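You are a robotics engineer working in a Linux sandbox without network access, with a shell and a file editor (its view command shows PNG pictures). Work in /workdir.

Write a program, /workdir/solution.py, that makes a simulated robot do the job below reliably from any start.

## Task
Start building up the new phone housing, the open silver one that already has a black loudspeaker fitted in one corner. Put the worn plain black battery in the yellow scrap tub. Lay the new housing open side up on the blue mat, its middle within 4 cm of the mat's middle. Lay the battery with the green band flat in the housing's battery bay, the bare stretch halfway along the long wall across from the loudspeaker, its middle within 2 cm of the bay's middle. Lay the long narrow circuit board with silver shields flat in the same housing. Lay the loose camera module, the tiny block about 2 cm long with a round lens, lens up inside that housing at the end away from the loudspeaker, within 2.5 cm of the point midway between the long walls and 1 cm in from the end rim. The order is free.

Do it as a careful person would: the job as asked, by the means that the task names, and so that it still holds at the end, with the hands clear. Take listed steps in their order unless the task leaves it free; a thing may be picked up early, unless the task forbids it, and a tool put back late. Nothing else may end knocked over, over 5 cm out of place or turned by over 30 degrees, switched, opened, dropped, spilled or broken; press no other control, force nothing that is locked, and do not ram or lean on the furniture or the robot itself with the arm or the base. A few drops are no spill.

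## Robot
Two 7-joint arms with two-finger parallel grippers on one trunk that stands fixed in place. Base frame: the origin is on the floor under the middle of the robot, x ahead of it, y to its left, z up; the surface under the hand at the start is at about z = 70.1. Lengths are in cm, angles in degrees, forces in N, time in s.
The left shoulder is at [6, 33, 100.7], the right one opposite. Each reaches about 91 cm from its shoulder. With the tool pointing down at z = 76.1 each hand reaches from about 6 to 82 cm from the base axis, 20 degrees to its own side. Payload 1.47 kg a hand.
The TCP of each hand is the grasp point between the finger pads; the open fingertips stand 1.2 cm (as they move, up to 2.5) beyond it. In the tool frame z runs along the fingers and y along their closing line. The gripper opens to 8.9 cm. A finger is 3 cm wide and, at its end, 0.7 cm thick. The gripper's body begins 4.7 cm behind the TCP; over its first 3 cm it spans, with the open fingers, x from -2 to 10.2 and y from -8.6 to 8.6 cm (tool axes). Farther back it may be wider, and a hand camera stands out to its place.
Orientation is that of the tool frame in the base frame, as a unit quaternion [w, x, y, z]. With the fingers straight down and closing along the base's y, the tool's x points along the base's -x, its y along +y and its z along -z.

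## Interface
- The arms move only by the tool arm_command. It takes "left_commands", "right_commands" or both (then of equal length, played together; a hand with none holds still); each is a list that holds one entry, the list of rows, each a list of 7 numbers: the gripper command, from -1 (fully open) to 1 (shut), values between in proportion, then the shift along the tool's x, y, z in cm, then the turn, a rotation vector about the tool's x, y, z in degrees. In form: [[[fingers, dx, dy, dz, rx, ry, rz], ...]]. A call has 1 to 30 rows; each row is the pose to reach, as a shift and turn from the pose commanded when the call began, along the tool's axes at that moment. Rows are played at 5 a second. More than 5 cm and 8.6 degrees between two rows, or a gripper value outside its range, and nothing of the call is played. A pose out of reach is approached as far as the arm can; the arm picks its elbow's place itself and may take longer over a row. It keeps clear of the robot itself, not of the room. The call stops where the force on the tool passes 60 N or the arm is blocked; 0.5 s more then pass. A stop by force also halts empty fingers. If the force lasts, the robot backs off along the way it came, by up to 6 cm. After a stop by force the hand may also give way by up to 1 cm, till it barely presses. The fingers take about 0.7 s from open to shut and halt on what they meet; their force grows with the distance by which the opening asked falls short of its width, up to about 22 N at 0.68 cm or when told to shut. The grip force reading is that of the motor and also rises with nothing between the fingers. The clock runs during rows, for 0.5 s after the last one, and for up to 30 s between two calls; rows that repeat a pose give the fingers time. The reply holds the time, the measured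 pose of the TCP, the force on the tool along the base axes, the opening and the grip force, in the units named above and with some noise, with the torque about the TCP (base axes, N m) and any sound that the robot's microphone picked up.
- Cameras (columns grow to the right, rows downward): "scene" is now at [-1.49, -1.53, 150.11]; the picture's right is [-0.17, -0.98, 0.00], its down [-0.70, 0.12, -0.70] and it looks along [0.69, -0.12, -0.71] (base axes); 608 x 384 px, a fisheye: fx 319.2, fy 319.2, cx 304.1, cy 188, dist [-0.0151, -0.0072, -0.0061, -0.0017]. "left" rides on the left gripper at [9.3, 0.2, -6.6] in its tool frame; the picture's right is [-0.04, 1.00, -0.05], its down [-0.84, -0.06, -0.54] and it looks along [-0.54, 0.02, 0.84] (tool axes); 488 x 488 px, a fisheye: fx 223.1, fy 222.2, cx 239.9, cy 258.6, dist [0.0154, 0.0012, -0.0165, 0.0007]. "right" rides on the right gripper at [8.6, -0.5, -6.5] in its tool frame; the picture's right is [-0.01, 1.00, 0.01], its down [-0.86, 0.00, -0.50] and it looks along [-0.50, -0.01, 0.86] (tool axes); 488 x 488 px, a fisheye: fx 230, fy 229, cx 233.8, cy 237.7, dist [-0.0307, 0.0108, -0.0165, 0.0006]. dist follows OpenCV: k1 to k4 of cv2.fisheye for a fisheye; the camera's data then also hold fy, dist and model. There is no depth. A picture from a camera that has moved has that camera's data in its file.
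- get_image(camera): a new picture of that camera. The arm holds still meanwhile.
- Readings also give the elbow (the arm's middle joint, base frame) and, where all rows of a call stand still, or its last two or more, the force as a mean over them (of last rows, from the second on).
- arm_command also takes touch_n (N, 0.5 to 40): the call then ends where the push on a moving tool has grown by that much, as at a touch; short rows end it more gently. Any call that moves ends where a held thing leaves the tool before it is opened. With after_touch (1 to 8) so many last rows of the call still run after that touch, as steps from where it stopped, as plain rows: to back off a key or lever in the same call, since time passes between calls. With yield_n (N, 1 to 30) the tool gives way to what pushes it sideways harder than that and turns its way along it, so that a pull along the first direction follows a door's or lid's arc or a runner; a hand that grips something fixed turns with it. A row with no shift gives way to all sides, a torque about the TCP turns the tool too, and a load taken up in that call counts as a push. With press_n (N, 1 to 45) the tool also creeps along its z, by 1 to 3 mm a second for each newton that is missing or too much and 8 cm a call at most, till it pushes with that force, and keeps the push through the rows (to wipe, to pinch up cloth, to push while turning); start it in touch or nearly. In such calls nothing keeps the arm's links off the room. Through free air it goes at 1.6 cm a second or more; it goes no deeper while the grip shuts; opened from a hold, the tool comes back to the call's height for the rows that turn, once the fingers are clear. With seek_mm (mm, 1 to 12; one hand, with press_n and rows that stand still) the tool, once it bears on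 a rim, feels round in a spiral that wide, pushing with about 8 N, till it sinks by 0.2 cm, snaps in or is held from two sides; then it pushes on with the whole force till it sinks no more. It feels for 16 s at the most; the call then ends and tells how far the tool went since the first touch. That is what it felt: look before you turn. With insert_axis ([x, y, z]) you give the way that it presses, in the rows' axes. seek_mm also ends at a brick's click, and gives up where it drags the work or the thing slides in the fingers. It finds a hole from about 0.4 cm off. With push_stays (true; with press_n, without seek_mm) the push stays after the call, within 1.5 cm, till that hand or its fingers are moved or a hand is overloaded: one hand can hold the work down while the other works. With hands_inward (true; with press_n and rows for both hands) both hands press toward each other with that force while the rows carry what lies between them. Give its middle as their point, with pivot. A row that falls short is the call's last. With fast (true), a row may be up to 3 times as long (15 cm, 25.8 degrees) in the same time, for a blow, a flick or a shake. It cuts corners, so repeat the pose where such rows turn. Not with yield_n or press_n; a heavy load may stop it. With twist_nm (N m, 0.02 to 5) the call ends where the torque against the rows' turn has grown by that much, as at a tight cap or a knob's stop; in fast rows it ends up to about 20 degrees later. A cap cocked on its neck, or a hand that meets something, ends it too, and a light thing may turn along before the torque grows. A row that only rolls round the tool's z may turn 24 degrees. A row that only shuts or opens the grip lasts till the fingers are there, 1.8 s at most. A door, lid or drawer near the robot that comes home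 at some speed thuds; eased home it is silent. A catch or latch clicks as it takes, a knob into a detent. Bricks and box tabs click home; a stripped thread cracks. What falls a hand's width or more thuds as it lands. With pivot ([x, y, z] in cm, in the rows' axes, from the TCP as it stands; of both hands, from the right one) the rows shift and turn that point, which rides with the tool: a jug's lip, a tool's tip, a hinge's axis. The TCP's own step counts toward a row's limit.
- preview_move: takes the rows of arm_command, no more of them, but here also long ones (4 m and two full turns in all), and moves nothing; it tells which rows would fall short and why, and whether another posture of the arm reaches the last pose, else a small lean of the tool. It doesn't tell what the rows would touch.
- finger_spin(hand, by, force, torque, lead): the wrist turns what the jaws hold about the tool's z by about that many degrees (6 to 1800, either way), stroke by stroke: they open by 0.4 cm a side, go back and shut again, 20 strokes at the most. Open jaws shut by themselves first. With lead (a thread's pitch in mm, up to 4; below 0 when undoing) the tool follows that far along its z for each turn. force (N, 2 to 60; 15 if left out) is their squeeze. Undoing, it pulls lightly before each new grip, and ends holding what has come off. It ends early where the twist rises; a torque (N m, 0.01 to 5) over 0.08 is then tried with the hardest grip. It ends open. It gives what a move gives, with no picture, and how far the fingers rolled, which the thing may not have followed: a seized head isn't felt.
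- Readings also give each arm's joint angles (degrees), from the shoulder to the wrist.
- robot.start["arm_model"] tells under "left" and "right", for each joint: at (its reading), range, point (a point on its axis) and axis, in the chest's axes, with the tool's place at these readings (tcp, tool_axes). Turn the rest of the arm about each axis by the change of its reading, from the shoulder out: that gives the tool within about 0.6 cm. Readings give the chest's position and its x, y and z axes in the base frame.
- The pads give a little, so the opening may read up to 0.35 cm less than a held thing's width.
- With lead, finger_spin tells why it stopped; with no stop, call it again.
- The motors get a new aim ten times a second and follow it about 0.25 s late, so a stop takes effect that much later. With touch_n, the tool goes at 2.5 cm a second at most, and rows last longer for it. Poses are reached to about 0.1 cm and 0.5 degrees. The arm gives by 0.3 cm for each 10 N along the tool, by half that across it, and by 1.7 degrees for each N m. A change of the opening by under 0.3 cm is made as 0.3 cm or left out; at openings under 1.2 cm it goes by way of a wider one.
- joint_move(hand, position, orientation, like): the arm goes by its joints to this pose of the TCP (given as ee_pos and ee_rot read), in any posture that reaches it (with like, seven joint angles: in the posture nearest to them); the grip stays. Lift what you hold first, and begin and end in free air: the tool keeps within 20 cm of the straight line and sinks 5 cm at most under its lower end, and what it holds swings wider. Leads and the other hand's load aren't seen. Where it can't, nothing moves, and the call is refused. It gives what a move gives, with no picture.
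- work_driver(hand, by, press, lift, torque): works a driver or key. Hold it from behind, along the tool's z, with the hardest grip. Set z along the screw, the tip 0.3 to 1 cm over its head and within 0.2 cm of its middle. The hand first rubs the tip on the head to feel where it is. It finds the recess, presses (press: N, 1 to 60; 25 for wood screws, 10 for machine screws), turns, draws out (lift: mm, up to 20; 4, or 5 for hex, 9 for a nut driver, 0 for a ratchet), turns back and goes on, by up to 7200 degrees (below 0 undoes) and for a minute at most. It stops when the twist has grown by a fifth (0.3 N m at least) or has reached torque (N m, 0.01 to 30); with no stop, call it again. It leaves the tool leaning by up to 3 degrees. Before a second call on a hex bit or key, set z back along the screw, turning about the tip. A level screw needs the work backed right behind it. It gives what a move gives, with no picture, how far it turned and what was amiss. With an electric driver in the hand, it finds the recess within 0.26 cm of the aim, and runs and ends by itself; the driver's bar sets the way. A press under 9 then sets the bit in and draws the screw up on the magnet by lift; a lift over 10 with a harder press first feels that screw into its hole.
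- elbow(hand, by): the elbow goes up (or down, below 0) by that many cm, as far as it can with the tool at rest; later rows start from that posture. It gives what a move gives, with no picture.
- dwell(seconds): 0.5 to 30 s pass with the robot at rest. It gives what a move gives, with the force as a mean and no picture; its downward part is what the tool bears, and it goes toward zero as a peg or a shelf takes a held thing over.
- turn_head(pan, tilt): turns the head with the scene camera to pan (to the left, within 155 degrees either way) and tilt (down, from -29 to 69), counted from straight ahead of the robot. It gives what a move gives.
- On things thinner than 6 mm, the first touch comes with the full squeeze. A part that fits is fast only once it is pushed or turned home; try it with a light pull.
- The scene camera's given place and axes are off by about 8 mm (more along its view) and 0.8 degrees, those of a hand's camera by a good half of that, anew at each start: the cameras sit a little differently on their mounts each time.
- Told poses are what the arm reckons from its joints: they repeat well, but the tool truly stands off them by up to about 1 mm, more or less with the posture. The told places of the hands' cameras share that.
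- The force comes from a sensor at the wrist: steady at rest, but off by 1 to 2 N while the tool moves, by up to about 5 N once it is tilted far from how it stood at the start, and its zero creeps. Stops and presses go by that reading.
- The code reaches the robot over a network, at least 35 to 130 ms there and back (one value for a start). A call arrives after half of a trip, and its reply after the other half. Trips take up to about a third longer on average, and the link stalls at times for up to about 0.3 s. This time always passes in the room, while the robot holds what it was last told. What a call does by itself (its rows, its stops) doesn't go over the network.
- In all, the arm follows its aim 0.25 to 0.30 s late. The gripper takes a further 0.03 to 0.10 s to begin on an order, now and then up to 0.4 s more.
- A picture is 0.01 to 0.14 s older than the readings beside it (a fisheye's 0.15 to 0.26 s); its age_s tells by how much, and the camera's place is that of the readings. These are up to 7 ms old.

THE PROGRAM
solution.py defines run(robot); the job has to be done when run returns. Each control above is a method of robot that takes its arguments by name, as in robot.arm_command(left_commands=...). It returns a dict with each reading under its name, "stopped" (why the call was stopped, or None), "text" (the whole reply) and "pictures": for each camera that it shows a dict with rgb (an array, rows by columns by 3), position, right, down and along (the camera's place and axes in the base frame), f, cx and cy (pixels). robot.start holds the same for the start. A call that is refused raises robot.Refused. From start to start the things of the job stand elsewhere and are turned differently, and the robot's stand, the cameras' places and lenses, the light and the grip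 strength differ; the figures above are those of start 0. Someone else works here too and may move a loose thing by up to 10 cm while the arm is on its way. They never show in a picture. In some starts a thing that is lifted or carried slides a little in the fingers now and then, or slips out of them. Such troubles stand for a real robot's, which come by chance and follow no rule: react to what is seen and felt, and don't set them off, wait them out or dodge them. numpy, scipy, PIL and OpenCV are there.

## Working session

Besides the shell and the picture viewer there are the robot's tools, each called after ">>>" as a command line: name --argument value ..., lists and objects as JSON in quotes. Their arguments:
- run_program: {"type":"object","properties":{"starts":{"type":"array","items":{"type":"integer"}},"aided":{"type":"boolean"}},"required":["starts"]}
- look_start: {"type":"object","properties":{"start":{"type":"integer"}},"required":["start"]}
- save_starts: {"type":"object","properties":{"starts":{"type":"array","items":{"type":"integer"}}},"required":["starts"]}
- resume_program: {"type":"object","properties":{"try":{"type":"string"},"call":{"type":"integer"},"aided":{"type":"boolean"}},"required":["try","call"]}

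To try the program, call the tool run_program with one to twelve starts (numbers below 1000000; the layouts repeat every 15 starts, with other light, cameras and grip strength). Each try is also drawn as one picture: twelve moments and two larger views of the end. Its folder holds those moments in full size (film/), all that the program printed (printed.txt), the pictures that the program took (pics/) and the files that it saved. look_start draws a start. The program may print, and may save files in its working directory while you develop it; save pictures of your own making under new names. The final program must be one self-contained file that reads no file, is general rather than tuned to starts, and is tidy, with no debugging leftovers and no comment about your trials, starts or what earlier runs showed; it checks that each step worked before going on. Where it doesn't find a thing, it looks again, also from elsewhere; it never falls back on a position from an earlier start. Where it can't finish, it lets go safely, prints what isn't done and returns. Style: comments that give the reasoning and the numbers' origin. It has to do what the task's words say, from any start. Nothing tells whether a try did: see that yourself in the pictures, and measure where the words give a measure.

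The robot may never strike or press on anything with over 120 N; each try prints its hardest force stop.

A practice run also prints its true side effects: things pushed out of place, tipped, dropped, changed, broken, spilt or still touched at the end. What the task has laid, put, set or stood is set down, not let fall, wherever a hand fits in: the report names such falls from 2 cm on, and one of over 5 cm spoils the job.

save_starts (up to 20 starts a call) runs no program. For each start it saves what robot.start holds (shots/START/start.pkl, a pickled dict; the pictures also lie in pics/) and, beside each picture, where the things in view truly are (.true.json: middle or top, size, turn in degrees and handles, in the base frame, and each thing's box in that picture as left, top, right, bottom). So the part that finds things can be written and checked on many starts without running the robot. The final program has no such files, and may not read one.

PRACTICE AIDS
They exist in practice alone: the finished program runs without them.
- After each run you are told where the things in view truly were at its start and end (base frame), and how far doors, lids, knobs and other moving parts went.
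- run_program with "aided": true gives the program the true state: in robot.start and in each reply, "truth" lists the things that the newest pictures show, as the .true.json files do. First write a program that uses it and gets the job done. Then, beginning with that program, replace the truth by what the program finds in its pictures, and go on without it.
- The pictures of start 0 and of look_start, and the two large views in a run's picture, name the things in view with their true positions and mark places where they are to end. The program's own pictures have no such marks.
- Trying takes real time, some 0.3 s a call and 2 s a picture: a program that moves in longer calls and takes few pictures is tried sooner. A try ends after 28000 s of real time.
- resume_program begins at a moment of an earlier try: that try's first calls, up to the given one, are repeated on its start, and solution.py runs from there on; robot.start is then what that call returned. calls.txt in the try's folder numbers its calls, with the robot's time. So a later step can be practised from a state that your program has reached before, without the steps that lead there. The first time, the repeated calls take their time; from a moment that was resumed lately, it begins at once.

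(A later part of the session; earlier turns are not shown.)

```bash
cd /workdir; mkdir -p dev view; cat > dev/truth.py <<'E'
import json,glob,pickle
def truth(s):
    T={}
    for f in sorted(glob.glob(f'/workdir/shots/{s}/pics/*.true.json')):
        for t in json.load(open(f))['things']:
            T.setdefault(t['name'],t)
    return T
def start(s): return pickle.load(open(f'/workdir/shots/{s}/start.pkl','rb'))
E
cd dev; python3 -c "
from truth import *
for s in range(20):
    T=truth(s); d=start(s)
    print('---',s,d['left_ee_pos'],d['left_ee_rot'],d['right_ee_pos'],d['right_ee_rot'],d['head pan, tilt'],d['chest position'],d['pictures']['scene']['position'])
    for n,t in T.items():
        print('   %-28s'%n,t.get('centre',t.get('top')),t.get('size'),t.get('yaw'),t.get('tilt'),t.get('foot_top_z'))
"
```

```text
--- 0 [54.9, 33.05, 93.07] [0.0, -0.001, 1.0, 0.0] [45.98, -5.76, 102.69] [0.0, 0.0, 1.0, 0.0] [-10.0, 45.3] [0.02, 0.0, 100.7] [ -1.49  -1.53 150.11]
   worn phone battery           [57.0, 2.7, 70.5] [4.2, 10.0, 0.3] 107.0 0 [70.3, 70.7]
   scrap tub                    [87.9, -29.2, 70.5] [7.6, 12.5] -76.0 None None
   new phone housing            [46.5, 32.6, 73.5] [7.8, 15.8, 0.7] -79.0 2 [73.1, 74.0]
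   blue silicone mat            [53.7, 14.6, 70.3] [45.5, 30.0, 0.5] -87.0 0 [70.1, 70.5]
   new phone battery            [83.0, -17.5, 70.2] [4.2, 10.0, 0.3] -79.0 0 [70.1, 70.4]
   new housing battery bay      [45.6, 33.7, 73.3] [4.6, 10.8] -79.0 None None
   logic board                  [79.4, 20.0, 70.2] [3.5, 10.0, 0.3] 125.0 0 [70.1, 70.3]
   camera module                [65.5, 23.1, 70.6] [0.9, 1.9, 0.6] 130.0 0 [70.3, 70.9]
   new housing bracket seat     [53.1, 34.2, 73.3] [3.0, 2.6] -79.0 None None
   tool case lid                [47.7, 32.0, 73.0] None None None None
   bamboo probe stick           [51.5, 29.6, 70.8] [0.5, 0.5, 9.5] 101.0 90 [70.4, 71.2]
   small red and white brush    [51.7, 28.9, 70.9] [0.8, 0.8, 9.3] 99.0 90 [70.4, 71.5]
   faceted silver screwdriver   [48.6, 31.0, 71.1] [1.1, 1.1, 11.6] -75.0 90 [70.4, 71.8]
   clear tool case              [47.7, 32.1, 71.4] [9.8, 17.6, 1.9] -81.0 2 [70.3, 72.5]
   cracked loudspeaker          [41.7, 29.3, 73.4] [2.5, 4.6, 0.4] -79.0 2 [73.2, 73.6]
   new loudspeaker              [64.7, 30.4, 70.5] [2.5, 4.6, 0.4] 3.0 0 [70.3, 70.7]
--- 1 [46.69, 25.93, 95.06] [0.0, 0.0, 1.0, 0.0] [57.47, -12.38, 95.22] [-0.001, -0.001, 1.0, 0.001] [-3.1, 64.0] [0.0, 0.01, 100.69] [ -3.56  -0.36 147.57]
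   worn phone battery           [49.4, 0.2, 70.3] [4.2, 10.0, 0.3] 81.0 0 [70.1, 70.4]
   scrap tub                    [68.3, -29.3, 70.2] [7.8, 13.9] -40.0 None None
   new phone housing            [39.5, 28.5, 73.3] [7.8, 15.8, 0.7] -78.0 1 [72.8, 73.7]
   blue silicone mat            [46.5, 12.0, 70.1] [45.5, 30.0, 0.5] -91.0 0 [69.8, 70.3]
   new phone battery            [70.4, -15.8, 70.0] [4.2, 10.0, 0.3] -96.0 0 [69.8, 70.2]
   new housing battery bay      [38.6, 29.6, 73.0] [4.6, 10.8] -78.0 None None
   logic board                  [72.3, 8.5, 70.0] [3.5, 10.0, 0.3] -174.0 0 [69.8, 70.1]
   camera module                [58.8, 20.1, 70.4] [0.9, 1.9, 0.5] -85.0 0 [70.1, 70.6]
   new housing bracket seat     [46.0, 30.3, 73.1] [3.0, 2.6] -78.0 None None
   tool case lid                [40.7, 28.0, 72.8] None None None None
   small red and white brush    [44.9, 24.9, 70.7] [0.8, 0.8, 9.3] 101.0 90 [70.1, 71.3]
   bamboo probe stick           [44.6, 25.6, 70.6] [0.5, 0.5, 9.5] 103.0 90 [70.2, 71.0]
   teal screwdriver             [42.6, 29.0, 70.9] [1.1, 1.1, 11.6] -69.0 90 [70.2, 71.7]
   faceted silver screwdriver   [41.7, 26.9, 70.9] [1.1, 1.1, 11.6] -73.0 90 [70.2, 71.6]
   cracked loudspeaker          [34.8, 25.1, 73.2] [2.5, 4.6, 0.4] -78.0 1 [72.9, 73.4]
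   clear tool case              [40.7, 28.1, 71.2] [9.8, 17.6, 1.9] -79.0 1 [70.1, 72.2]
--- 2 [45.99, 27.17, 101.24] [0.001, 0.0, 1.0, -0.001] [62.08, -12.17, 94.92] [0.0, 0.0, 1.0, 0.0] [29.3, 57.8] [0.01, 0.0, 100.7] [ -3.68   3.65 148.32]
   worn phone battery           [50.1, -0.8, 71.0] [4.2, 10.0, 0.3] -90.0 0 [70.9, 71.2]
   scrap tub                    [65.7, -21.5, 71.0] [7.6, 12.7] 113.0 None None
   new phone housing            [43.1, 28.5, 74.1] [7.8, 15.8, 0.7] -77.0 1 [73.6, 74.5]
   blue silicone mat            [47.6, 11.3, 70.9] [45.5, 30.0, 0.5] -94.0 0 [70.6, 71.1]
   new phone battery            [72.3, 5.2, 70.8] [4.2, 10.0, 0.3] -99.0 0 [70.6, 71.0]
   new housing battery bay      [42.2, 29.6, 73.8] [4.6, 10.8] -77.0 None None
   logic board                  [70.8, 13.0, 70.7] [3.5, 10.0, 0.3] -113.0 0 [70.6, 70.9]
   camera module                [60.1, 18.9, 71.1] [0.9, 1.7, 0.5] -75.0 0 [70.9, 71.4]
   new housing bracket seat     [49.6, 30.4, 73.9] [3.0, 2.6] -77.0 None None
   yellow scrap tub             [65.7, -21.5, 72.7] [8.2, 13.3, 4.2] 113.0 0 [70.6, 74.8]
   cable bracket                [58.5, -2.3, 71.0] [2.5, 1.9, 0.2] -81.0 0 [70.9, 71.1]
   alcohol damper pot           [77.0, -9.4, 72.1] [5.2, 5.2, 3.0] -51.0 0 [70.6, 73.6]
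   tool case lid                [44.4, 28.0, 73.5] None None None None
   cracked loudspeaker          [38.5, 25.0, 73.9] [2.5, 4.6, 0.4] -77.0 1 [73.7, 74.2]
   new charging board           [36.1, 27.9, 74.0] [4.4, 1.3, 0.4] -77.0 1 [73.8, 74.2]
   teal screwdriver             [46.2, 29.0, 71.7] [1.1, 1.1, 11.6] -68.0 91 [71.0, 72.5]
--- 3 [44.33, 28.73, 100.1] [0.0, 0.0, 1.0, 0.0] [46.08, -4.59, 97.74] [0.0, 0.0, 1.0, 0.0] [0.2, 62.5] [0.01, -0.01, 100.7] [-3.3500e+00  2.0000e-02  1.4774e+02]
   worn phone battery           [57.0, 1.7, 70.6] [4.2, 10.0, 0.3] 88.0 0 [70.5, 70.8]
   scrap tub                    [74.7, -20.2, 70.6] [7.4, 13.4] 23.0 None None
   new phone housing            [49.2, 30.8, 73.6] [7.8, 15.8, 0.7] -86.0 1 [73.2, 74.1]
   blue silicone mat            [54.3, 13.9, 70.4] [45.5, 30.0, 0.5] -92.0 0 [70.2, 70.7]
   new phone battery            [78.1, 1.4, 70.4] [4.2, 10.0, 0.3] -68.0 0 [70.2, 70.5]
   new housing battery bay      [48.5, 32.0, 73.4] [4.6, 10.8] -86.0 None None
   logic board                  [76.4, 8.6, 70.3] [3.5, 10.0, 0.3] 122.0 0 [70.2, 70.5]
   new housing bracket seat     [55.9, 31.7, 73.4] [3.0, 2.6] -86.0 None None
   cracked loudspeaker          [44.0, 28.1, 73.5] [2.5, 4.6, 0.4] -86.0 1 [73.3, 73.8]
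   new charging board           [42.1, 31.3, 73.6] [4.4, 1.3, 0.4] -86.0 1 [73.4, 73.8]
   tweezer leg                  [43.8, -7.1, 71.0] None None None None
   brass screwdriver with a blue ring [51.7, -4.4, 71.2] [1.0, 1.0, 11.6] -78.0 90 [70.6, 71.8]
   curved tweezers              [44.7, -7.2, 70.7] [12.0, 1.6, 0.4] -26.0 2 [70.3, 71.1]
   tool case lid                [50.3, 30.1, 73.1] None None None None
   faceted driver swivel cap    [45.0, 28.0, 71.2] None None None None
   faceted silver screwdriver   [51.2, 29.0, 71.3] [1.1, 1.1, 11.6] -81.0 90 [70.6, 72.0]
--- 4 [43.11, 16.86, 102.21] [0.0, 0.0, 1.0, 0.0] [42.92, -17.37, 101.85] [0.001, 0.0, 1.0, -0.001] [1.4, 35.7] [0.01, -0.0, 100.7] [ -0.58   0.23 151.66]
   worn phone battery           [50.9, -8.4, 71.2] [4.2, 10.0, 0.3] 65.0 0 [71.0, 71.4]
   scrap tub                    [68.8, -34.9, 71.1] [7.4, 12.6] 79.0 None None
   new phone housing            [45.9, 21.5, 74.2] [7.8, 15.8, 0.7] -87.0 1 [73.7, 74.7]
   blue silicone mat            [49.6, 4.0, 71.0] [45.5, 30.0, 0.5] -98.0 0 [70.8, 71.2]
   new phone battery            [73.9, -11.7, 70.9] [4.2, 10.0, 0.3] -103.0 0 [70.8, 71.1]
   new housing battery bay      [45.2, 22.7, 74.0] [4.6, 10.8] -87.0 None None
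   logic board                  [72.1, 0.3, 70.9] [3.5, 10.0, 0.3] -138.0 0 [70.8, 71.0]
   new housing bracket seat     [52.6, 22.2, 74.0] [3.0, 2.6] -87.0 None None
   cracked loudspeaker          [40.7, 18.9, 74.1] [2.5, 4.6, 0.4] -87.0 1 [73.9, 74.3]
   new charging board           [38.8, 22.1, 74.1] [4.4, 1.3, 0.4] -87.0 1 [73.9, 74.4]
   tool case lid                [47.0, 20.8, 73.7] None None None None
   brass screwdriver with a blue ring [45.3, -14.0, 71.7] [1.0, 1.0, 11.6] -84.0 90 [71.1, 72.3]
   faceted driver swivel cap    [41.6, 18.7, 71.8] None None None None
   faceted silver screwdriver   [47.8, 19.6, 71.8] [1.1, 1.1, 11.6] -82.0 90 [71.1, 72.5]
   tweezer leg                  [37.2, -16.0, 71.6] None None None None
   clear tool case              [47.0, 20.9, 72.1] [9.8, 17.6, 1.9] -88.0 1 [71.0, 73.2]
--- 5 [47.01, 25.26, 100.33] [0.0, 0.001, 1.0, 0.0] [44.85, -11.45, 97.81] [0.0, 0.0, 1.0, 0.0] [-25.7, 68.0] [-0.0, -0.01, 100.71] [ -4.72  -2.63 147.12]
   worn phone battery           [54.0, -6.8, 71.7] [4.2, 10.0, 0.3] -91.0 0 [71.5, 71.9]
   scrap tub                    [65.2, -37.7, 71.7] [8.2, 13.6] -100.0 None None
   new phone housing            [45.5, 22.1, 74.7] [7.8, 15.8, 0.7] -83.0 1 [74.3, 75.2]
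   blue silicone mat            [51.4, 5.5, 71.5] [45.5, 30.0, 0.5] -95.0 0 [71.3, 71.8]
   new phone battery            [76.8, -0.7, 71.4] [4.2, 10.0, 0.3] -78.0 0 [71.3, 71.6]
   new housing battery bay      [44.7, 23.3, 74.5] [4.6, 10.8] -83.0 None None
   logic board                  [80.6, 5.0, 71.4] [3.5, 10.0, 0.3] 74.0 0 [71.3, 71.5]
   new housing bracket seat     [52.2, 23.4, 74.5] [3.0, 2.6] -83.0 None None
   brass screwdriver with a blue ring [48.1, -12.7, 72.2] [1.0, 1.0, 11.6] -81.0 90 [71.6, 72.8]
   blue ringed driver swivel cap [42.0, -13.7, 72.2] None None None None
   tweezer leg                  [40.1, -15.1, 72.1] None None None None
   tool case lid                [46.7, 21.5, 74.2] None None None None
   curved tweezers              [41.0, -15.2, 71.8] [12.0, 1.6, 0.4] -28.0 2 [71.4, 72.1]
   cracked loudspeaker          [40.5, 19.1, 74.6] [2.5, 4.6, 0.4] -83.0 1 [74.4, 74.8]
   new charging board           [38.4, 22.2, 74.6] [4.4, 1.3, 0.4] -83.0 1 [74.4, 74.9]
   faceted silver screwdriver   [47.6, 20.4, 72.3] [1.1, 1.1, 11.6] -78.0 90 [71.6, 73.0]
--- 6 [49.11, 21.65, 94.23] [0.001, 0.0, 1.0, 0.0] [55.22, -30.98, 100.16] [0.0, 0.001, 1.0, 0.0] [-37.6, 67.3] [-0.01, 0.01, 100.69] [ -5.3   -3.77 147.2 ]
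   worn phone battery           [47.2, -12.7, 70.2] [4.2, 10.0, 0.3] 91.0 0 [70.0, 70.4]
   scrap tub                    [56.2, -38.3, 70.2] [8.2, 13.2] 60.0 None None
   new phone housing            [42.2, 17.6, 73.2] [7.8, 15.8, 0.7] -87.0 1 [72.7, 73.7]
   blue silicone mat            [46.0, 0.0, 70.0] [45.5, 30.0, 0.5] -99.0 0 [69.8, 70.2]
   new phone battery            [68.3, -13.9, 69.9] [4.2, 10.0, 0.3] -110.0 0 [69.8, 70.1]
   new housing battery bay      [41.6, 18.9, 73.0] [4.6, 10.8] -87.0 None None
   logic board                  [70.4, -3.2, 69.9] [3.5, 10.0, 0.3] -119.0 0 [69.8, 70.0]
   camera module                [59.4, 5.7, 70.3] [0.9, 1.8, 0.5] -81.0 0 [70.0, 70.5]
   new housing bracket seat     [49.0, 18.4, 73.0] [3.0, 2.6] -87.0 None None
   tool case lid                [43.4, 16.9, 72.7] None None None None
   teal screwdriver             [45.4, 17.6, 70.9] [1.1, 1.1, 11.6] -78.0 90 [70.1, 71.6]
   clear tool case              [43.4, 17.0, 71.1] [9.8, 17.6, 1.9] -88.0 1 [70.0, 72.2]
   faceted silver screwdriver   [44.2, 15.7, 70.8] [1.1, 1.1, 11.6] -82.0 90 [70.1, 71.5]
   bamboo probe stick           [46.8, 13.9, 70.5] [0.5, 0.5, 9.5] 94.0 90 [70.1, 70.9]
   small red and white brush    [47.0, 13.2, 70.6] [0.8, 0.8, 9.3] 92.0 90 [70.1, 71.2]
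   cracked loudspeaker          [37.1, 15.0, 73.1] [2.5, 4.6, 0.4] -87.0 1 [72.9, 73.3]
--- 7 [48.41, 37.62, 103.35] [0.001, 0.0, 1.0, 0.0] [44.83, -11.53, 100.68] [0.0, 0.0, 1.0, 0.0] [25.3, 57.5] [0.02, -0.0, 100.7] [ -3.41   3.22 148.37]
   worn phone battery           [55.0, 0.7, 70.8] [4.2, 10.0, 0.3] 83.0 0 [70.6, 70.9]
   new phone housing            [46.3, 28.8, 73.8] [7.8, 15.8, 0.7] -77.0 1 [73.3, 74.2]
   blue silicone mat            [52.2, 12.8, 70.6] [45.5, 30.0, 0.5] -89.0 0 [70.3, 70.8]
   new phone battery            [78.9, 4.2, 70.5] [4.2, 10.0, 0.3] -93.0 0 [70.3, 70.7]
   new housing battery bay      [45.4, 29.9, 73.5] [4.6, 10.8] -77.0 None None
   logic board                  [77.9, 15.3, 70.5] [3.5, 10.0, 0.3] 128.0 0 [70.3, 70.6]
   new housing bracket seat     [52.8, 30.6, 73.6] [3.0, 2.6] -77.0 None None
   tweezer leg                  [42.8, -8.7, 71.2] None None None None
   curved tweezers              [43.7, -8.8, 70.8] [12.0, 1.6, 0.4] -23.0 2 [70.5, 71.2]
   brass screwdriver with a blue ring [50.6, -5.6, 71.3] [1.0, 1.0, 11.6] -75.0 90 [70.7, 71.9]
   tool case lid                [47.5, 28.3, 73.2] None None None None
   new charging board           [39.2, 28.2, 73.7] [4.4, 1.3, 0.4] -77.0 1 [73.5, 73.9]
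   cracked loudspeaker          [41.6, 25.3, 73.7] [2.5, 4.6, 0.4] -77.0 1 [73.4, 73.9]
   clear tool case              [47.5, 28.4, 71.7] [9.8, 17.6, 1.9] -79.0 1 [70.6, 72.7]
   faceted silver screwdriver   [48.5, 27.2, 71.4] [1.1, 1.1, 11.6] -73.0 90 [70.7, 72.1]
   small red and white brush    [51.6, 25.2, 71.2] [0.8, 0.8, 9.3] 102.0 90 [70.6, 71.8]
--- 8 [44.14, 30.03, 100.11] [0.0, 0.0, 1.0, 0.0] [45.96, -5.39, 96.59] [0.0, 0.001, 1.0, 0.0] [-10.2, 65.0] [0.0, 0.0, 100.69] [ -3.78  -1.15 147.45]
   worn phone battery           [44.2, 1.9, 71.4] [4.2, 10.0, 0.3] 91.0 0 [71.2, 71.6]
   scrap tub                    [63.8, -28.8, 71.4] [7.6, 13.7] -44.0 None None
   new phone housing            [36.8, 30.1, 74.3] [7.8, 15.8, 0.7] -84.0 0 [73.9, 74.6]
   blue silicone mat            [41.4, 14.4, 71.2] [45.5, 30.0, 0.5] -90.0 0 [71.0, 71.4]
   new phone battery            [85.7, -7.3, 71.1] [4.2, 10.0, 0.3] -63.0 0 [71.0, 71.3]
   new housing battery bay      [36.1, 31.3, 74.0] [4.6, 10.8] -84.0 None None
   logic board                  [64.1, -1.9, 71.1] [3.5, 10.0, 0.3] 54.0 0 [71.0, 71.2]
   camera module                [53.4, 22.7, 71.5] [0.8, 1.7, 0.6] 114.0 0 [71.2, 71.8]
   new housing bracket seat     [43.5, 31.2, 74.0] [3.0, 2.6] -84.0 None None
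   brass screwdriver with a blue ring [39.7, -4.0, 71.9] [1.0, 1.0, 11.6] -76.0 90 [71.3, 72.5]
   tool case lid                [38.0, 29.5, 73.8] None None None None
   cable bracket                [53.3, 1.6, 71.3] [2.5, 1.9, 0.2] -77.0 0 [71.2, 71.5]
   blue ringed driver swivel cap [33.7, -5.5, 71.9] None None None None
   tweezer leg                  [31.9, -7.1, 71.8] None None None None
   bamboo probe stick           [41.5, 26.6, 71.6] [0.5, 0.5, 9.5] 96.0 90 [71.3, 72.0]
   small red and white brush    [41.7, 25.9, 71.8] [0.8, 0.8, 9.3] 95.0 90 [71.2, 72.3]
--- 9 [41.78, 33.25, 101.53] [0.0, 0.0, 1.0, -0.001] [45.95, -5.49, 100.44] [0.0, 0.0, 1.0, 0.0] [21.0, 68.8] [-0.0, -0.02, 100.7] [ -4.63   2.14 147.04]
   worn phone battery           [49.9, 6.8, 71.4] [4.2, 10.0, 0.3] -116.0 0 [71.3, 71.6]
   scrap tub                    [66.3, -18.0, 71.4] [8.3, 13.5] 158.0 None None
   new phone housing            [40.1, 34.8, 74.4] [7.8, 15.8, 0.7] -77.0 1 [74.0, 74.9]
   blue silicone mat            [46.5, 18.9, 71.2] [45.5, 30.0, 0.5] -87.0 0 [71.0, 71.5]
   new phone battery            [69.9, 2.7, 71.2] [4.2, 10.0, 0.3] -87.0 0 [71.0, 71.3]
   new housing battery bay      [39.3, 36.0, 74.2] [4.6, 10.8] -77.0 None None
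   logic board                  [71.6, 9.4, 71.1] [3.5, 10.0, 0.3] 103.0 0 [71.0, 71.3]
   new housing bracket seat     [46.7, 36.8, 74.2] [3.0, 2.6] -77.0 None None
   tool case lid                [41.4, 34.4, 73.9] None None None None
   cracked loudspeaker          [35.5, 31.4, 74.3] [2.5, 4.6, 0.4] -77.0 1 [74.1, 74.6]
   new charging board           [33.1, 34.3, 74.4] [4.4, 1.3, 0.4] -77.0 1 [74.1, 74.6]
   brass screwdriver with a blue ring [45.7, 0.4, 72.0] [1.0, 1.0, 11.6] -73.0 90 [71.4, 72.6]
   faceted silver screwdriver   [42.4, 33.3, 72.1] [1.1, 1.1, 11.6] -73.0 90 [71.4, 72.8]
   clear tool case              [41.4, 34.5, 72.3] [9.8, 17.6, 1.9] -78.0 1 [71.3, 73.4]
< truncated lines 169-172 >
...1.3] [4.2, 10.0, 0.3] -93.0 0 [71.1, 71.5]
   scrap tub                    [73.7, -31.9, 71.3] [8.1, 12.4] 69.0 None None
   new phone housing            [49.8, 21.8, 74.3] [7.8, 15.8, 0.7] -89.0 1 [73.9, 74.8]
   blue silicone mat            [53.3, 3.6, 71.1] [45.5, 30.0, 0.5] -97.0 0 [70.9, 71.4]
   new phone battery            [76.8, -6.9, 71.1] [4.2, 10.0, 0.3] -82.0 0 [70.9, 71.2]
   new housing battery bay      [49.1, 23.1, 74.1] [4.6, 10.8] -89.0 None None
   logic board                  [76.2, 0.5, 71.0] [3.5, 10.0, 0.3] -133.0 0 [70.9, 71.2]
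   camera module                [66.1, 10.4, 71.4] [0.9, 1.8, 0.6] 99.0 0 [71.1, 71.7]
   new housing bracket seat     [56.5, 22.3, 74.1] [3.0, 2.6] -89.0 None None
   cable bracket                [63.5, -10.5, 71.3] [2.5, 1.9, 0.2] -84.0 0 [71.2, 71.4]
   brass screwdriver with a blue ring [49.3, -14.4, 71.8] [1.0, 1.0, 11.6] -83.0 90 [71.2, 72.4]
   yellow scrap tub             [73.7, -31.9, 73.1] [8.7, 12.9, 4.5] 69.0 0 [70.9, 75.4]
   new charging board           [42.7, 22.7, 74.3] [4.4, 1.3, 0.4] -89.0 1 [74.1, 74.5]
   cracked loudspeaker          [44.5, 19.4, 74.2] [2.5, 4.6, 0.4] -89.0 1 [74.0, 74.5]
   blue ringed driver swivel cap [43.1, -15.2, 71.8] None None None None
   alcohol damper pot           [82.1, -21.9, 72.4] [5.2, 5.2, 3.0] -131.0 0 [70.9, 73.9]
--- 11 [46.29, 31.2, 98.27] [-0.001, 0.001, 1.0, 0.0] [46.04, -4.68, 96.16] [0.0, -0.001, 1.0, 0.0] [-12.9, 68.8] [-0.01, -0.02, 100.72] [ -4.38  -1.33 147.05]
   worn phone battery           [52.0, -0.1, 71.0] [4.2, 10.0, 0.3] -80.0 0 [70.8, 71.2]
   scrap tub                    [64.0, -25.3, 71.0] [8.2, 13.6] 12.0 None None
   new phone housing            [40.7, 26.8, 74.0] [7.8, 15.8, 0.7] -77.0 1 [73.6, 74.5]
   blue silicone mat            [48.0, 11.5, 70.8] [45.5, 30.0, 0.5] -86.0 0 [70.6, 71.1]
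   new phone battery            [74.9, 4.1, 70.8] [4.2, 10.0, 0.3] -61.0 0 [70.6, 70.9]
   new housing battery bay      [39.8, 27.9, 73.8] [4.6, 10.8] -77.0 None None
   logic board                  [73.6, -4.2, 70.7] [3.5, 10.0, 0.3] 139.0 0 [70.6, 70.9]
   camera module                [60.0, 20.9, 71.1] [1.0, 2.0, 0.5] 105.0 0 [70.8, 71.4]
   new housing bracket seat     [47.2, 28.7, 73.8] [3.0, 2.6] -77.0 None None
   brass screwdriver with a blue ring [47.5, -7.0, 71.5] [1.0, 1.0, 11.6] -72.0 90 [70.9, 72.1]
   blue ringed driver swivel cap [41.6, -8.9, 71.5] None None None None
   tool case lid                [41.9, 26.3, 73.5] None None None None
   tweezer leg                  [39.9, -10.6, 71.4] None None None None
   curved tweezers              [40.8, -10.6, 71.1] [12.0, 1.6, 0.4] -19.0 2 [70.7, 71.5]
   cracked loudspeaker          [36.0, 23.3, 73.9] [2.5, 4.6, 0.4] -77.0 1 [73.7, 74.1]
   faceted silver screwdriver   [42.9, 25.3, 71.6] [1.1, 1.1, 11.6] -72.0 90 [70.9, 72.3]
--- 12 [43.52, 15.78, 103.52] [0.002, 0.004, 1.0, 0.001] [53.78, -23.53, 95.98] [0.0, 0.001, 1.0, 0.001] [22.8, 68.8] [-0.02, -0.01, 100.7] [ -4.69   2.32 147.05]
   worn phone battery           [54.1, -9.3, 71.6] [4.2, 10.0, 0.3] 104.0 0 [71.5, 71.8]
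   scrap tub                    [58.8, -33.9, 71.6] [7.4, 13.0] 80.0 None None
   new phone housing            [48.1, 19.6, 74.6] [7.8, 15.8, 0.7] -88.0 1 [74.2, 75.1]
   blue silicone mat            [52.3, 3.2, 71.5] [45.5, 30.0, 0.5] -97.0 0 [71.2, 71.7]
   new phone battery            [66.0, -26.4, 71.4] [4.2, 10.0, 0.3] -94.0 0 [71.2, 71.6]
   new housing battery bay      [47.5, 20.9, 74.4] [4.6, 10.8] -88.0 None None
   logic board                  [82.3, 2.5, 71.3] [3.5, 10.0, 0.3] 97.0 0 [71.2, 71.5]
   camera module                [65.6, 9.4, 71.8] [0.9, 1.9, 0.6] 88.0 0 [71.5, 72.0]
   new housing bracket seat     [54.9, 20.3, 74.4] [3.0, 2.6] -88.0 None None
   yellow scrap tub             [58.8, -33.9, 73.6] [8.0, 13.6, 4.8] 80.0 0 [71.2, 76.1]
   brass screwdriver with a blue ring [48.2, -14.8, 72.2] [1.0, 1.0, 11.6] -83.0 90 [71.6, 72.8]
   blue ringed driver swivel cap [42.0, -15.5, 72.2] None None None None
   tweezer leg                  [40.1, -16.9, 72.0] None None None None
   curved tweezers              [41.0, -17.0, 71.7] [12.0, 1.6, 0.4] -31.0 2 [71.4, 72.1]
   cable bracket                [62.4, -11.1, 71.6] [2.5, 1.9, 0.2] -85.0 0 [71.5, 71.7]
   cracked loudspeaker          [42.9, 17.1, 74.5] [2.5, 4.6, 0.4] -88.0 1 [74.3, 74.8]
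--- 13 [46.66, 22.91, 100.08] [0.001, 0.0, 1.0, 0.0] [60.63, -18.71, 93.13] [0.001, 0.001, 1.0, 0.0] [5.5, 58.1] [-0.0, -0.0, 100.7] [ -2.8    0.72 148.29]
   worn phone battery           [50.8, -4.7, 70.4] [4.2, 10.0, 0.3] -108.0 0 [70.2, 70.6]
   scrap tub                    [59.9, -41.2, 70.3] [7.4, 14.2] 81.0 None None
   new phone housing            [45.1, 23.6, 73.4] [7.8, 15.8, 0.7] -88.0 1 [72.9, 73.8]
   blue silicone mat            [49.4, 7.2, 70.2] [45.5, 30.0, 0.5] -97.0 0 [70.0, 70.4]
   new phone battery            [61.5, -24.0, 70.1] [4.2, 10.0, 0.3] -84.0 0 [70.0, 70.3]
   new housing battery bay      [44.5, 24.9, 73.2] [4.6, 10.8] -88.0 None None
   logic board                  [74.3, 6.9, 70.1] [3.5, 10.0, 0.3] 109.0 0 [70.0, 70.2]
   camera module                [62.3, 14.3, 70.5] [0.8, 1.7, 0.5] 98.0 0 [70.2, 70.8]
   new housing bracket seat     [51.9, 24.2, 73.2] [3.0, 2.6] -88.0 None None
   cable bracket                [59.4, -7.1, 70.3] [2.5, 1.9, 0.2] -85.0 0 [70.2, 70.5]
   alcohol damper pot           [76.0, -14.0, 71.5] [5.2, 5.2, 3.0] -69.0 0 [70.0, 73.0]
   tool case lid                [46.3, 22.9, 72.9] None None None None
   cracked loudspeaker          [39.9, 21.1, 73.3] [2.5, 4.6, 0.4] -88.0 1 [73.1, 73.5]
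   new charging board           [38.1, 24.4, 73.3] [4.4, 1.3, 0.4] -88.0 1 [73.1, 73.6]
   brass screwdriver with a blue ring [45.2, -10.8, 70.9] [1.0, 1.0, 11.6] -83.0 90 [70.3, 71.5]
   teal screwdriver             [48.3, 23.6, 71.1] [1.1, 1.1, 11.6] -79.0 90 [70.3, 71.8]
--- 14 [40.74, 21.97, 103.43] [0.0, 0.0, 1.0, 0.0] [55.24, -12.52, 95.08] [-0.001, 0.001, 1.0, 0.0] [21.1, 53.7] [-0.02, 0.0, 100.68] [ -2.77   2.87 148.89]
   worn phone battery           [50.7, -5.8, 70.7] [4.2, 10.0, 0.3] 96.0 0 [70.5, 70.9]
   scrap tub                    [63.4, -30.4, 70.7] [7.3, 12.6] -179.0 None None
   new phone housing            [42.3, 22.6, 73.7] [7.8, 15.8, 0.7] -84.0 1 [73.2, 74.1]
   blue silicone mat            [47.8, 6.5, 70.5] [45.5, 30.0, 0.5] -93.0 0 [70.3, 70.7]
   new phone battery            [70.9, -12.8, 70.4] [4.2, 10.0, 0.3] -78.0 0 [70.3, 70.6]
   new housing battery bay      [41.6, 23.8, 73.5] [4.6, 10.8] -84.0 None None
   logic board                  [67.4, -2.4, 70.4] [3.5, 10.0, 0.3] -176.0 0 [70.3, 70.5]
   camera module                [60.6, 14.2, 70.8] [0.9, 1.8, 0.5] -41.0 0 [70.5, 71.1]
   new housing bracket seat     [49.1, 23.7, 73.5] [3.0, 2.6] -84.0 None None
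   cable bracket                [58.8, -7.0, 70.6] [2.5, 1.9, 0.2] -80.0 0 [70.5, 70.8]
   brass screwdriver with a blue ring [44.9, -11.8, 71.2] [1.0, 1.0, 11.6] -79.0 90 [70.6, 71.8]
   vibration motor              [59.8, 2.1, 70.7] [2.8, 1.0, 0.3] -82.0 0 [70.5, 70.8]
   blue ringed driver swivel cap [38.9, -13.0, 71.2] None None None None
   cracked loudspeaker          [37.3, 19.7, 73.6] [2.5, 4.6, 0.4] -84.0 1 [73.4, 73.8]
   tweezer leg                  [37.0, -14.4, 71.1] None None None None
   new charging board           [35.3, 22.8, 73.6] [4.4, 1.3, 0.4] -84.0 1 [73.4, 73.9]
--- 15 [42.81, 30.76, 103.59] [0.001, 0.0, 1.0, -0.001] [57.52, -16.03, 96.02] [0.0, 0.0, 1.0, 0.0] [9.0, 31.7] [0.01, 0.01, 100.7] [ -0.46   1.55 152.35]
   worn phone battery           [57.0, 2.7, 70.5] [4.2, 10.0, 0.3] 107.0 0 [70.3, 70.7]
   scrap tub                    [87.9, -29.2, 70.5] [7.6, 12.5] -76.0 None None
   new phone housing            [46.5, 32.6, 73.5] [7.8, 15.8, 0.7] -79.0 2 [73.1, 74.0]
   blue silicone mat            [53.7, 14.6, 70.3] [45.5, 30.0, 0.5] -87.0 0 [70.1, 70.5]
   new phone battery            [83.0, -17.5, 70.2] [4.2, 10.0, 0.3] -79.0 0 [70.1, 70.4]
   new housing battery bay      [45.6, 33.8, 73.3] [4.6, 10.8] -79.0 None None
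   logic board                  [79.4, 20.0, 70.2] [3.5, 10.0, 0.3] 125.0 0 [70.1, 70.3]
   camera module                [65.5, 23.1, 70.6] [0.9, 1.9, 0.6] 130.0 0 [70.3, 70.9]
   new housing bracket seat     [53.1, 34.2, 73.3] [3.0, 2.6] -79.0 None None
   brass screwdriver with a blue ring [52.7, -3.8, 71.0] [1.0, 1.0, 11.6] -73.0 90 [70.4, 71.6]
   blue ringed driver swivel cap [46.8, -5.6, 71.0] None None None None
   tweezer leg                  [45.1, -7.3, 70.9] None None None None
   curved tweezers              [46.0, -7.3, 70.6] [12.0, 1.6, 0.4] -20.0 2 [70.2, 70.9]
   cracked loudspeaker          [41.7, 29.3, 73.4] [2.5, 4.6, 0.4] -79.0 2 [73.2, 73.6]
   new charging board           [39.4, 32.3, 73.5] [4.4, 1.3, 0.4] -79.0 2 [73.2, 73.7]
   tool case lid                [47.7, 32.0, 73.0] None None None None
--- 16 [45.54, 33.31, 102.79] [0.0, 0.0, 1.0, 0.0] [44.75, -11.73, 100.82] [0.001, -0.001, 1.0, 0.0] [17.2, 43.7] [-0.0, 0.01, 100.68] [ -1.61   2.65 150.37]
   worn phone battery           [49.4, 0.2, 70.3] [4.2, 10.0, 0.3] 81.0 0 [70.1, 70.4]
   scrap tub                    [68.3, -29.3, 70.2] [7.8, 13.9] -40.0 None None
   new phone housing            [39.5, 28.5, 73.3] [7.8, 15.8, 0.7] -78.0 1 [72.8, 73.7]
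   blue silicone mat            [46.5, 12.0, 70.1] [45.5, 30.0, 0.5] -91.0 0 [69.8, 70.3]
   new phone battery            [70.4, -15.8, 70.0] [4.2, 10.0, 0.3] -96.0 0 [69.8, 70.2]
   new housing battery bay      [38.6, 29.6, 73.0] [4.6, 10.8] -78.0 None None
   logic board                  [72.3, 8.5, 70.0] [3.5, 10.0, 0.3] -174.0 0 [69.8, 70.1]
   new housing bracket seat     [46.0, 30.3, 73.1] [3.0, 2.6] -78.0 None None
   brass screwdriver with a blue ring [44.3, -6.4, 70.8] [1.0, 1.0, 11.6] -77.0 90 [70.2, 71.4]
   tool case lid                [40.7, 28.0, 72.8] None None None None
   blue ringed driver swivel cap [38.3, -7.7, 70.8] None None None None
   tweezer leg                  [36.5, -9.3, 70.7] None None None None
   curved tweezers              [37.4, -9.3, 70.3] [12.0, 1.6, 0.4] -24.0 2 [70.0, 70.7]
   cracked loudspeaker          [34.8, 25.1, 73.2] [2.5, 4.6, 0.4] -78.0 1 [72.9, 73.4]
   new charging board           [32.4, 28.0, 73.2] [4.4, 1.3, 0.4] -78.0 1 [73.0, 73.4]
   faceted silver screwdriver   [41.7, 26.9, 70.9] [1.1, 1.1, 11.6] -73.0 90 [70.2, 71.6]
--- 17 [47.69, 35.82, 103.37] [0.0, 0.0, 1.0, 0.0] [62.65, -12.66, 92.43] [0.0, 0.001, 1.0, 0.0] [-2.5, 43.0] [-0.0, 0.01, 100.7] [ -1.16  -0.39 150.47]
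   worn phone battery           [50.1, -0.8, 71.0] [4.2, 10.0, 0.3] -90.0 0 [70.9, 71.2]
   scrap tub                    [65.7, -21.5, 71.0] [7.6, 12.7] 113.0 None None
   new phone housing            [43.1, 28.5, 74.1] [7.8, 15.8, 0.7] -77.0 1 [73.6, 74.5]
   blue silicone mat            [47.6, 11.3, 70.9] [45.5, 30.0, 0.5] -94.0 0 [70.6, 71.1]
   new phone battery            [72.3, 5.2, 70.8] [4.2, 10.0, 0.3] -99.0 0 [70.6, 71.0]
   new housing battery bay      [42.2, 29.6, 73.8] [4.6, 10.8] -77.0 None None
   logic board                  [70.8, 13.0, 70.7] [3.5, 10.0, 0.3] -113.0 0 [70.6, 70.9]
   camera module                [60.1, 18.9, 71.1] [0.9, 1.7, 0.5] -75.0 0 [70.9, 71.4]
   new housing bracket seat     [49.6, 30.4, 73.9] [3.0, 2.6] -77.0 None None
   yellow scrap tub             [65.7, -21.5, 72.7] [8.2, 13.3, 4.2] 113.0 0 [70.6, 74.8]
   cable bracket                [58.5, -2.3, 71.0] [2.5, 1.9, 0.2] -81.0 0 [70.9, 71.1]
   alcohol damper pot           [77.0, -9.4, 72.1] [5.2, 5.2, 3.0] -51.0 0 [70.6, 73.6]
   brass screwdriver with a blue ring [44.5, -6.9, 71.6] [1.0, 1.0, 11.6] -80.0 90 [71.0, 72.2]
   vibration motor              [59.5, 6.8, 71.0] [2.9, 1.0, 0.3] -83.0 0 [70.9, 71.2]
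   tool case lid                [44.4, 28.0, 73.5] None None None None
   blue ringed driver swivel cap [38.4, -8.0, 71.6] None None None None
--- 18 [52.6, 36.66, 92.28] [0.0, -0.001, 1.0, 0.0] [45.94, -5.34, 96.45] [0.0, 0.001, 1.0, 0.0] [-10.0, 68.8] [0.0, 0.0, 100.71] [ -4.32  -1.03 147.04]
   worn phone battery           [57.0, 1.7, 70.6] [4.2, 10.0, 0.3] 88.0 0 [70.5, 70.8]
   scrap tub                    [74.7, -20.2, 70.6] [7.4, 13.4] 23.0 None None
   new phone housing            [49.2, 30.8, 73.6] [7.8, 15.8, 0.7] -86.0 1 [73.2, 74.1]
   blue silicone mat            [54.3, 13.9, 70.4] [45.5, 30.0, 0.5] -92.0 0 [70.2, 70.7]
   new phone battery            [78.1, 1.4, 70.4] [4.2, 10.0, 0.3] -68.0 0 [70.2, 70.5]
   new housing battery bay      [48.5, 32.0, 73.4] [4.6, 10.8] -86.0 None None
   logic board                  [76.4, 8.6, 70.3] [3.5, 10.0, 0.3] 122.0 0 [70.2, 70.5]
   camera module                [66.6, 22.3, 70.7] [0.9, 1.8, 0.5] -50.0 0 [70.5, 71.0]
   new housing bracket seat     [55.9, 31.7, 73.4] [3.0, 2.6] -86.0 None None
   tool case lid                [50.3, 30.1, 73.1] None None None None
   new charging board           [42.1, 31.3, 73.6] [4.4, 1.3, 0.4] -86.0 1 [73.4, 73.8]
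   clear tool case              [50.3, 30.2, 71.5] [9.8, 17.6, 1.9] -87.0 1 [70.5, 72.6]
   cracked loudspeaker          [44.0, 28.1, 73.5] [2.5, 4.6, 0.4] -86.0 1 [73.3, 73.8]
   faceted silver screwdriver   [51.2, 29.0, 71.3] [1.1, 1.1, 11.6] -81.0 90 [70.6, 72.0]
   bamboo probe stick           [53.8, 27.2, 70.9] [0.5, 0.5, 9.5] 95.0 90 [70.6, 71.3]
   small red and white brush    [54.0, 26.5, 71.0] [0.8, 0.8, 9.3] 93.0 90 [70.5, 71.6]
--- 19 [45.78, 27.46, 96.58] [-0.001, -0.001, 1.0, 0.0] [47.25, -20.5, 96.18] [0.001, 0.0, 1.0, -0.001] [17.2, 68.8] [-0.0, -0.0, 100.69] [ -4.49   1.76 147.04]
   worn phone battery           [50.9, -8.4, 71.2] [4.2, 10.0, 0.3] 65.0 0 [71.0, 71.4]
   scrap tub                    [68.8, -34.9, 71.1] [7.4, 12.6] 79.0 None None
   new phone housing            [45.9, 21.5, 74.2] [7.8, 15.8, 0.7] -87.0 1 [73.7, 74.7]
   blue silicone mat            [49.6, 4.0, 71.0] [45.5, 30.0, 0.5] -98.0 0 [70.8, 71.2]
   new phone battery            [73.9, -11.7, 70.9] [4.2, 10.0, 0.3] -103.0 0 [70.8, 71.1]
   new housing battery bay      [45.2, 22.7, 74.0] [4.6, 10.8] -87.0 None None
   logic board                  [72.1, 0.3, 70.9] [3.5, 10.0, 0.3] -138.0 0 [70.8, 71.0]
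   camera module                [62.8, 11.2, 71.3] [0.9, 1.9, 0.6] -82.0 0 [71.0, 71.6]
   new housing bracket seat     [52.6, 22.2, 74.0] [3.0, 2.6] -87.0 None None
   tool case lid                [47.0, 20.8, 73.7] None None None None
   new charging board           [38.8, 22.1, 74.1] [4.4, 1.3, 0.4] -87.0 1 [73.9, 74.4]
   cracked loudspeaker          [40.7, 18.9, 74.1] [2.5, 4.6, 0.4] -87.0 1 [73.9, 74.3]
   brass screwdriver with a blue ring [45.3, -14.0, 71.7] [1.0, 1.0, 11.6] -84.0 90 [71.1, 72.3]
   clear tool case              [47.0, 20.9, 72.1] [9.8, 17.6, 1.9] -88.0 1 [71.0, 73.2]
   faceted silver screwdriver   [47.8, 19.6, 71.8] [1.1, 1.1, 11.6] -82.0 90 [71.1, 72.5]
   blue ringed driver swivel cap [39.1, -14.7, 71.7] None None None None
```

```bash
cd /workdir/dev; python3 -c "
from truth import *
import cv2,numpy as np
for g in range(5):
    ims=[]
    for s in range(g*4,g*4+4):
        im=start(s)['pictures']['scene']['rgb'][:,:,::-1]
        im=cv2.resize(im,None,fx=1.6,fy=1.6,interpolation=cv2.INTER_CUBIC)
        cv2.putText(im,str(s),(10,30),0,1,(0,255,255),2)
        ims.append(im)
        print(s,[(c,p['rgb'].shape,p['f']) for c,p in start(s)['pictures'].items()])
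    cv2.imwrite(f'../view/sc{g}.png',np.vstack([np.hstack(ims[:2]),np.hstack(ims[2:])]))
"
```

```text
0 [('scene', (384, 608, 3), 319.2), ('right', (488, 488, 3), 230.0), ('left', (488, 488, 3), 223.1)]
1 [('scene', (384, 608, 3), 322.3), ('right', (488, 488, 3), 209.2), ('left', (488, 488, 3), 218.8)]
2 [('scene', (384, 608, 3), 338.8), ('right', (488, 488, 3), 222.6), ('left', (488, 488, 3), 229.6)]
3 [('scene', (384, 608, 3), 323.4), ('right', (488, 488, 3), 222.5), ('left', (488, 488, 3), 215.9)]
4 [('scene', (384, 608, 3), 314.8), ('right', (488, 488, 3), 218.5), ('left', (488, 488, 3), 225.2)]
5 [('scene', (384, 608, 3), 316.4), ('right', (488, 488, 3), 243.9), ('left', (488, 488, 3), 230.7)]
6 [('scene', (384, 608, 3), 319.3), ('right', (488, 488, 3), 241.2), ('left', (488, 488, 3), 229.6)]
7 [('scene', (384, 608, 3), 312.7), ('right', (488, 488, 3), 210.0), ('left', (488, 488, 3), 235.0)]
8 [('scene', (384, 608, 3), 312.2), ('right', (488, 488, 3), 236.5), ('left', (488, 488, 3), 224.4)]
9 [('scene', (384, 608, 3), 315.7), ('right', (488, 488, 3), 218.6), ('left', (488, 488, 3), 219.2)]
10 [('scene', (384, 608, 3), 335.7), ('right', (488, 488, 3), 222.6), ('left', (488, 488, 3), 244.8)]
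11 [('scene', (384, 608, 3), 326.8), ('right', (488, 488, 3), 235.0), ('left', (488, 488, 3), 235.1)]
12 [('scene', (384, 608, 3), 332.0), ('right', (488, 488, 3), 228.1), ('left', (488, 488, 3), 246.3)]
13 [('scene', (384, 608, 3), 338.7), ('right', (488, 488, 3), 243.9), ('left', (488, 488, 3), 238.4)]
14 [('scene', (384, 608, 3), 346.8), ('right', (488, 488, 3), 244.0), ('left', (488, 488, 3), 234.1)]
15 [('scene', (384, 608, 3), 315.5), ('right', (488, 488, 3), 231.2), ('left', (488, 488, 3), 211.4)]
16 [('scene', (384, 608, 3), 332.4), ('right', (488, 488, 3), 223.2), ('left', (488, 488, 3), 232.0)]
17 [('scene', (384, 608, 3), 320.5), ('right', (488, 488, 3), 222.3), ('left', (488, 488, 3), 244.3)]
18 [('scene', (384, 608, 3), 335.5), ('right', (488, 488, 3), 211.1), ('left', (488, 488, 3), 246.1)]
19 [('scene', (384, 608, 3), 317.4), ('right', (488, 488, 3), 245.1), ('left', (488, 488, 3), 228.2)]
```

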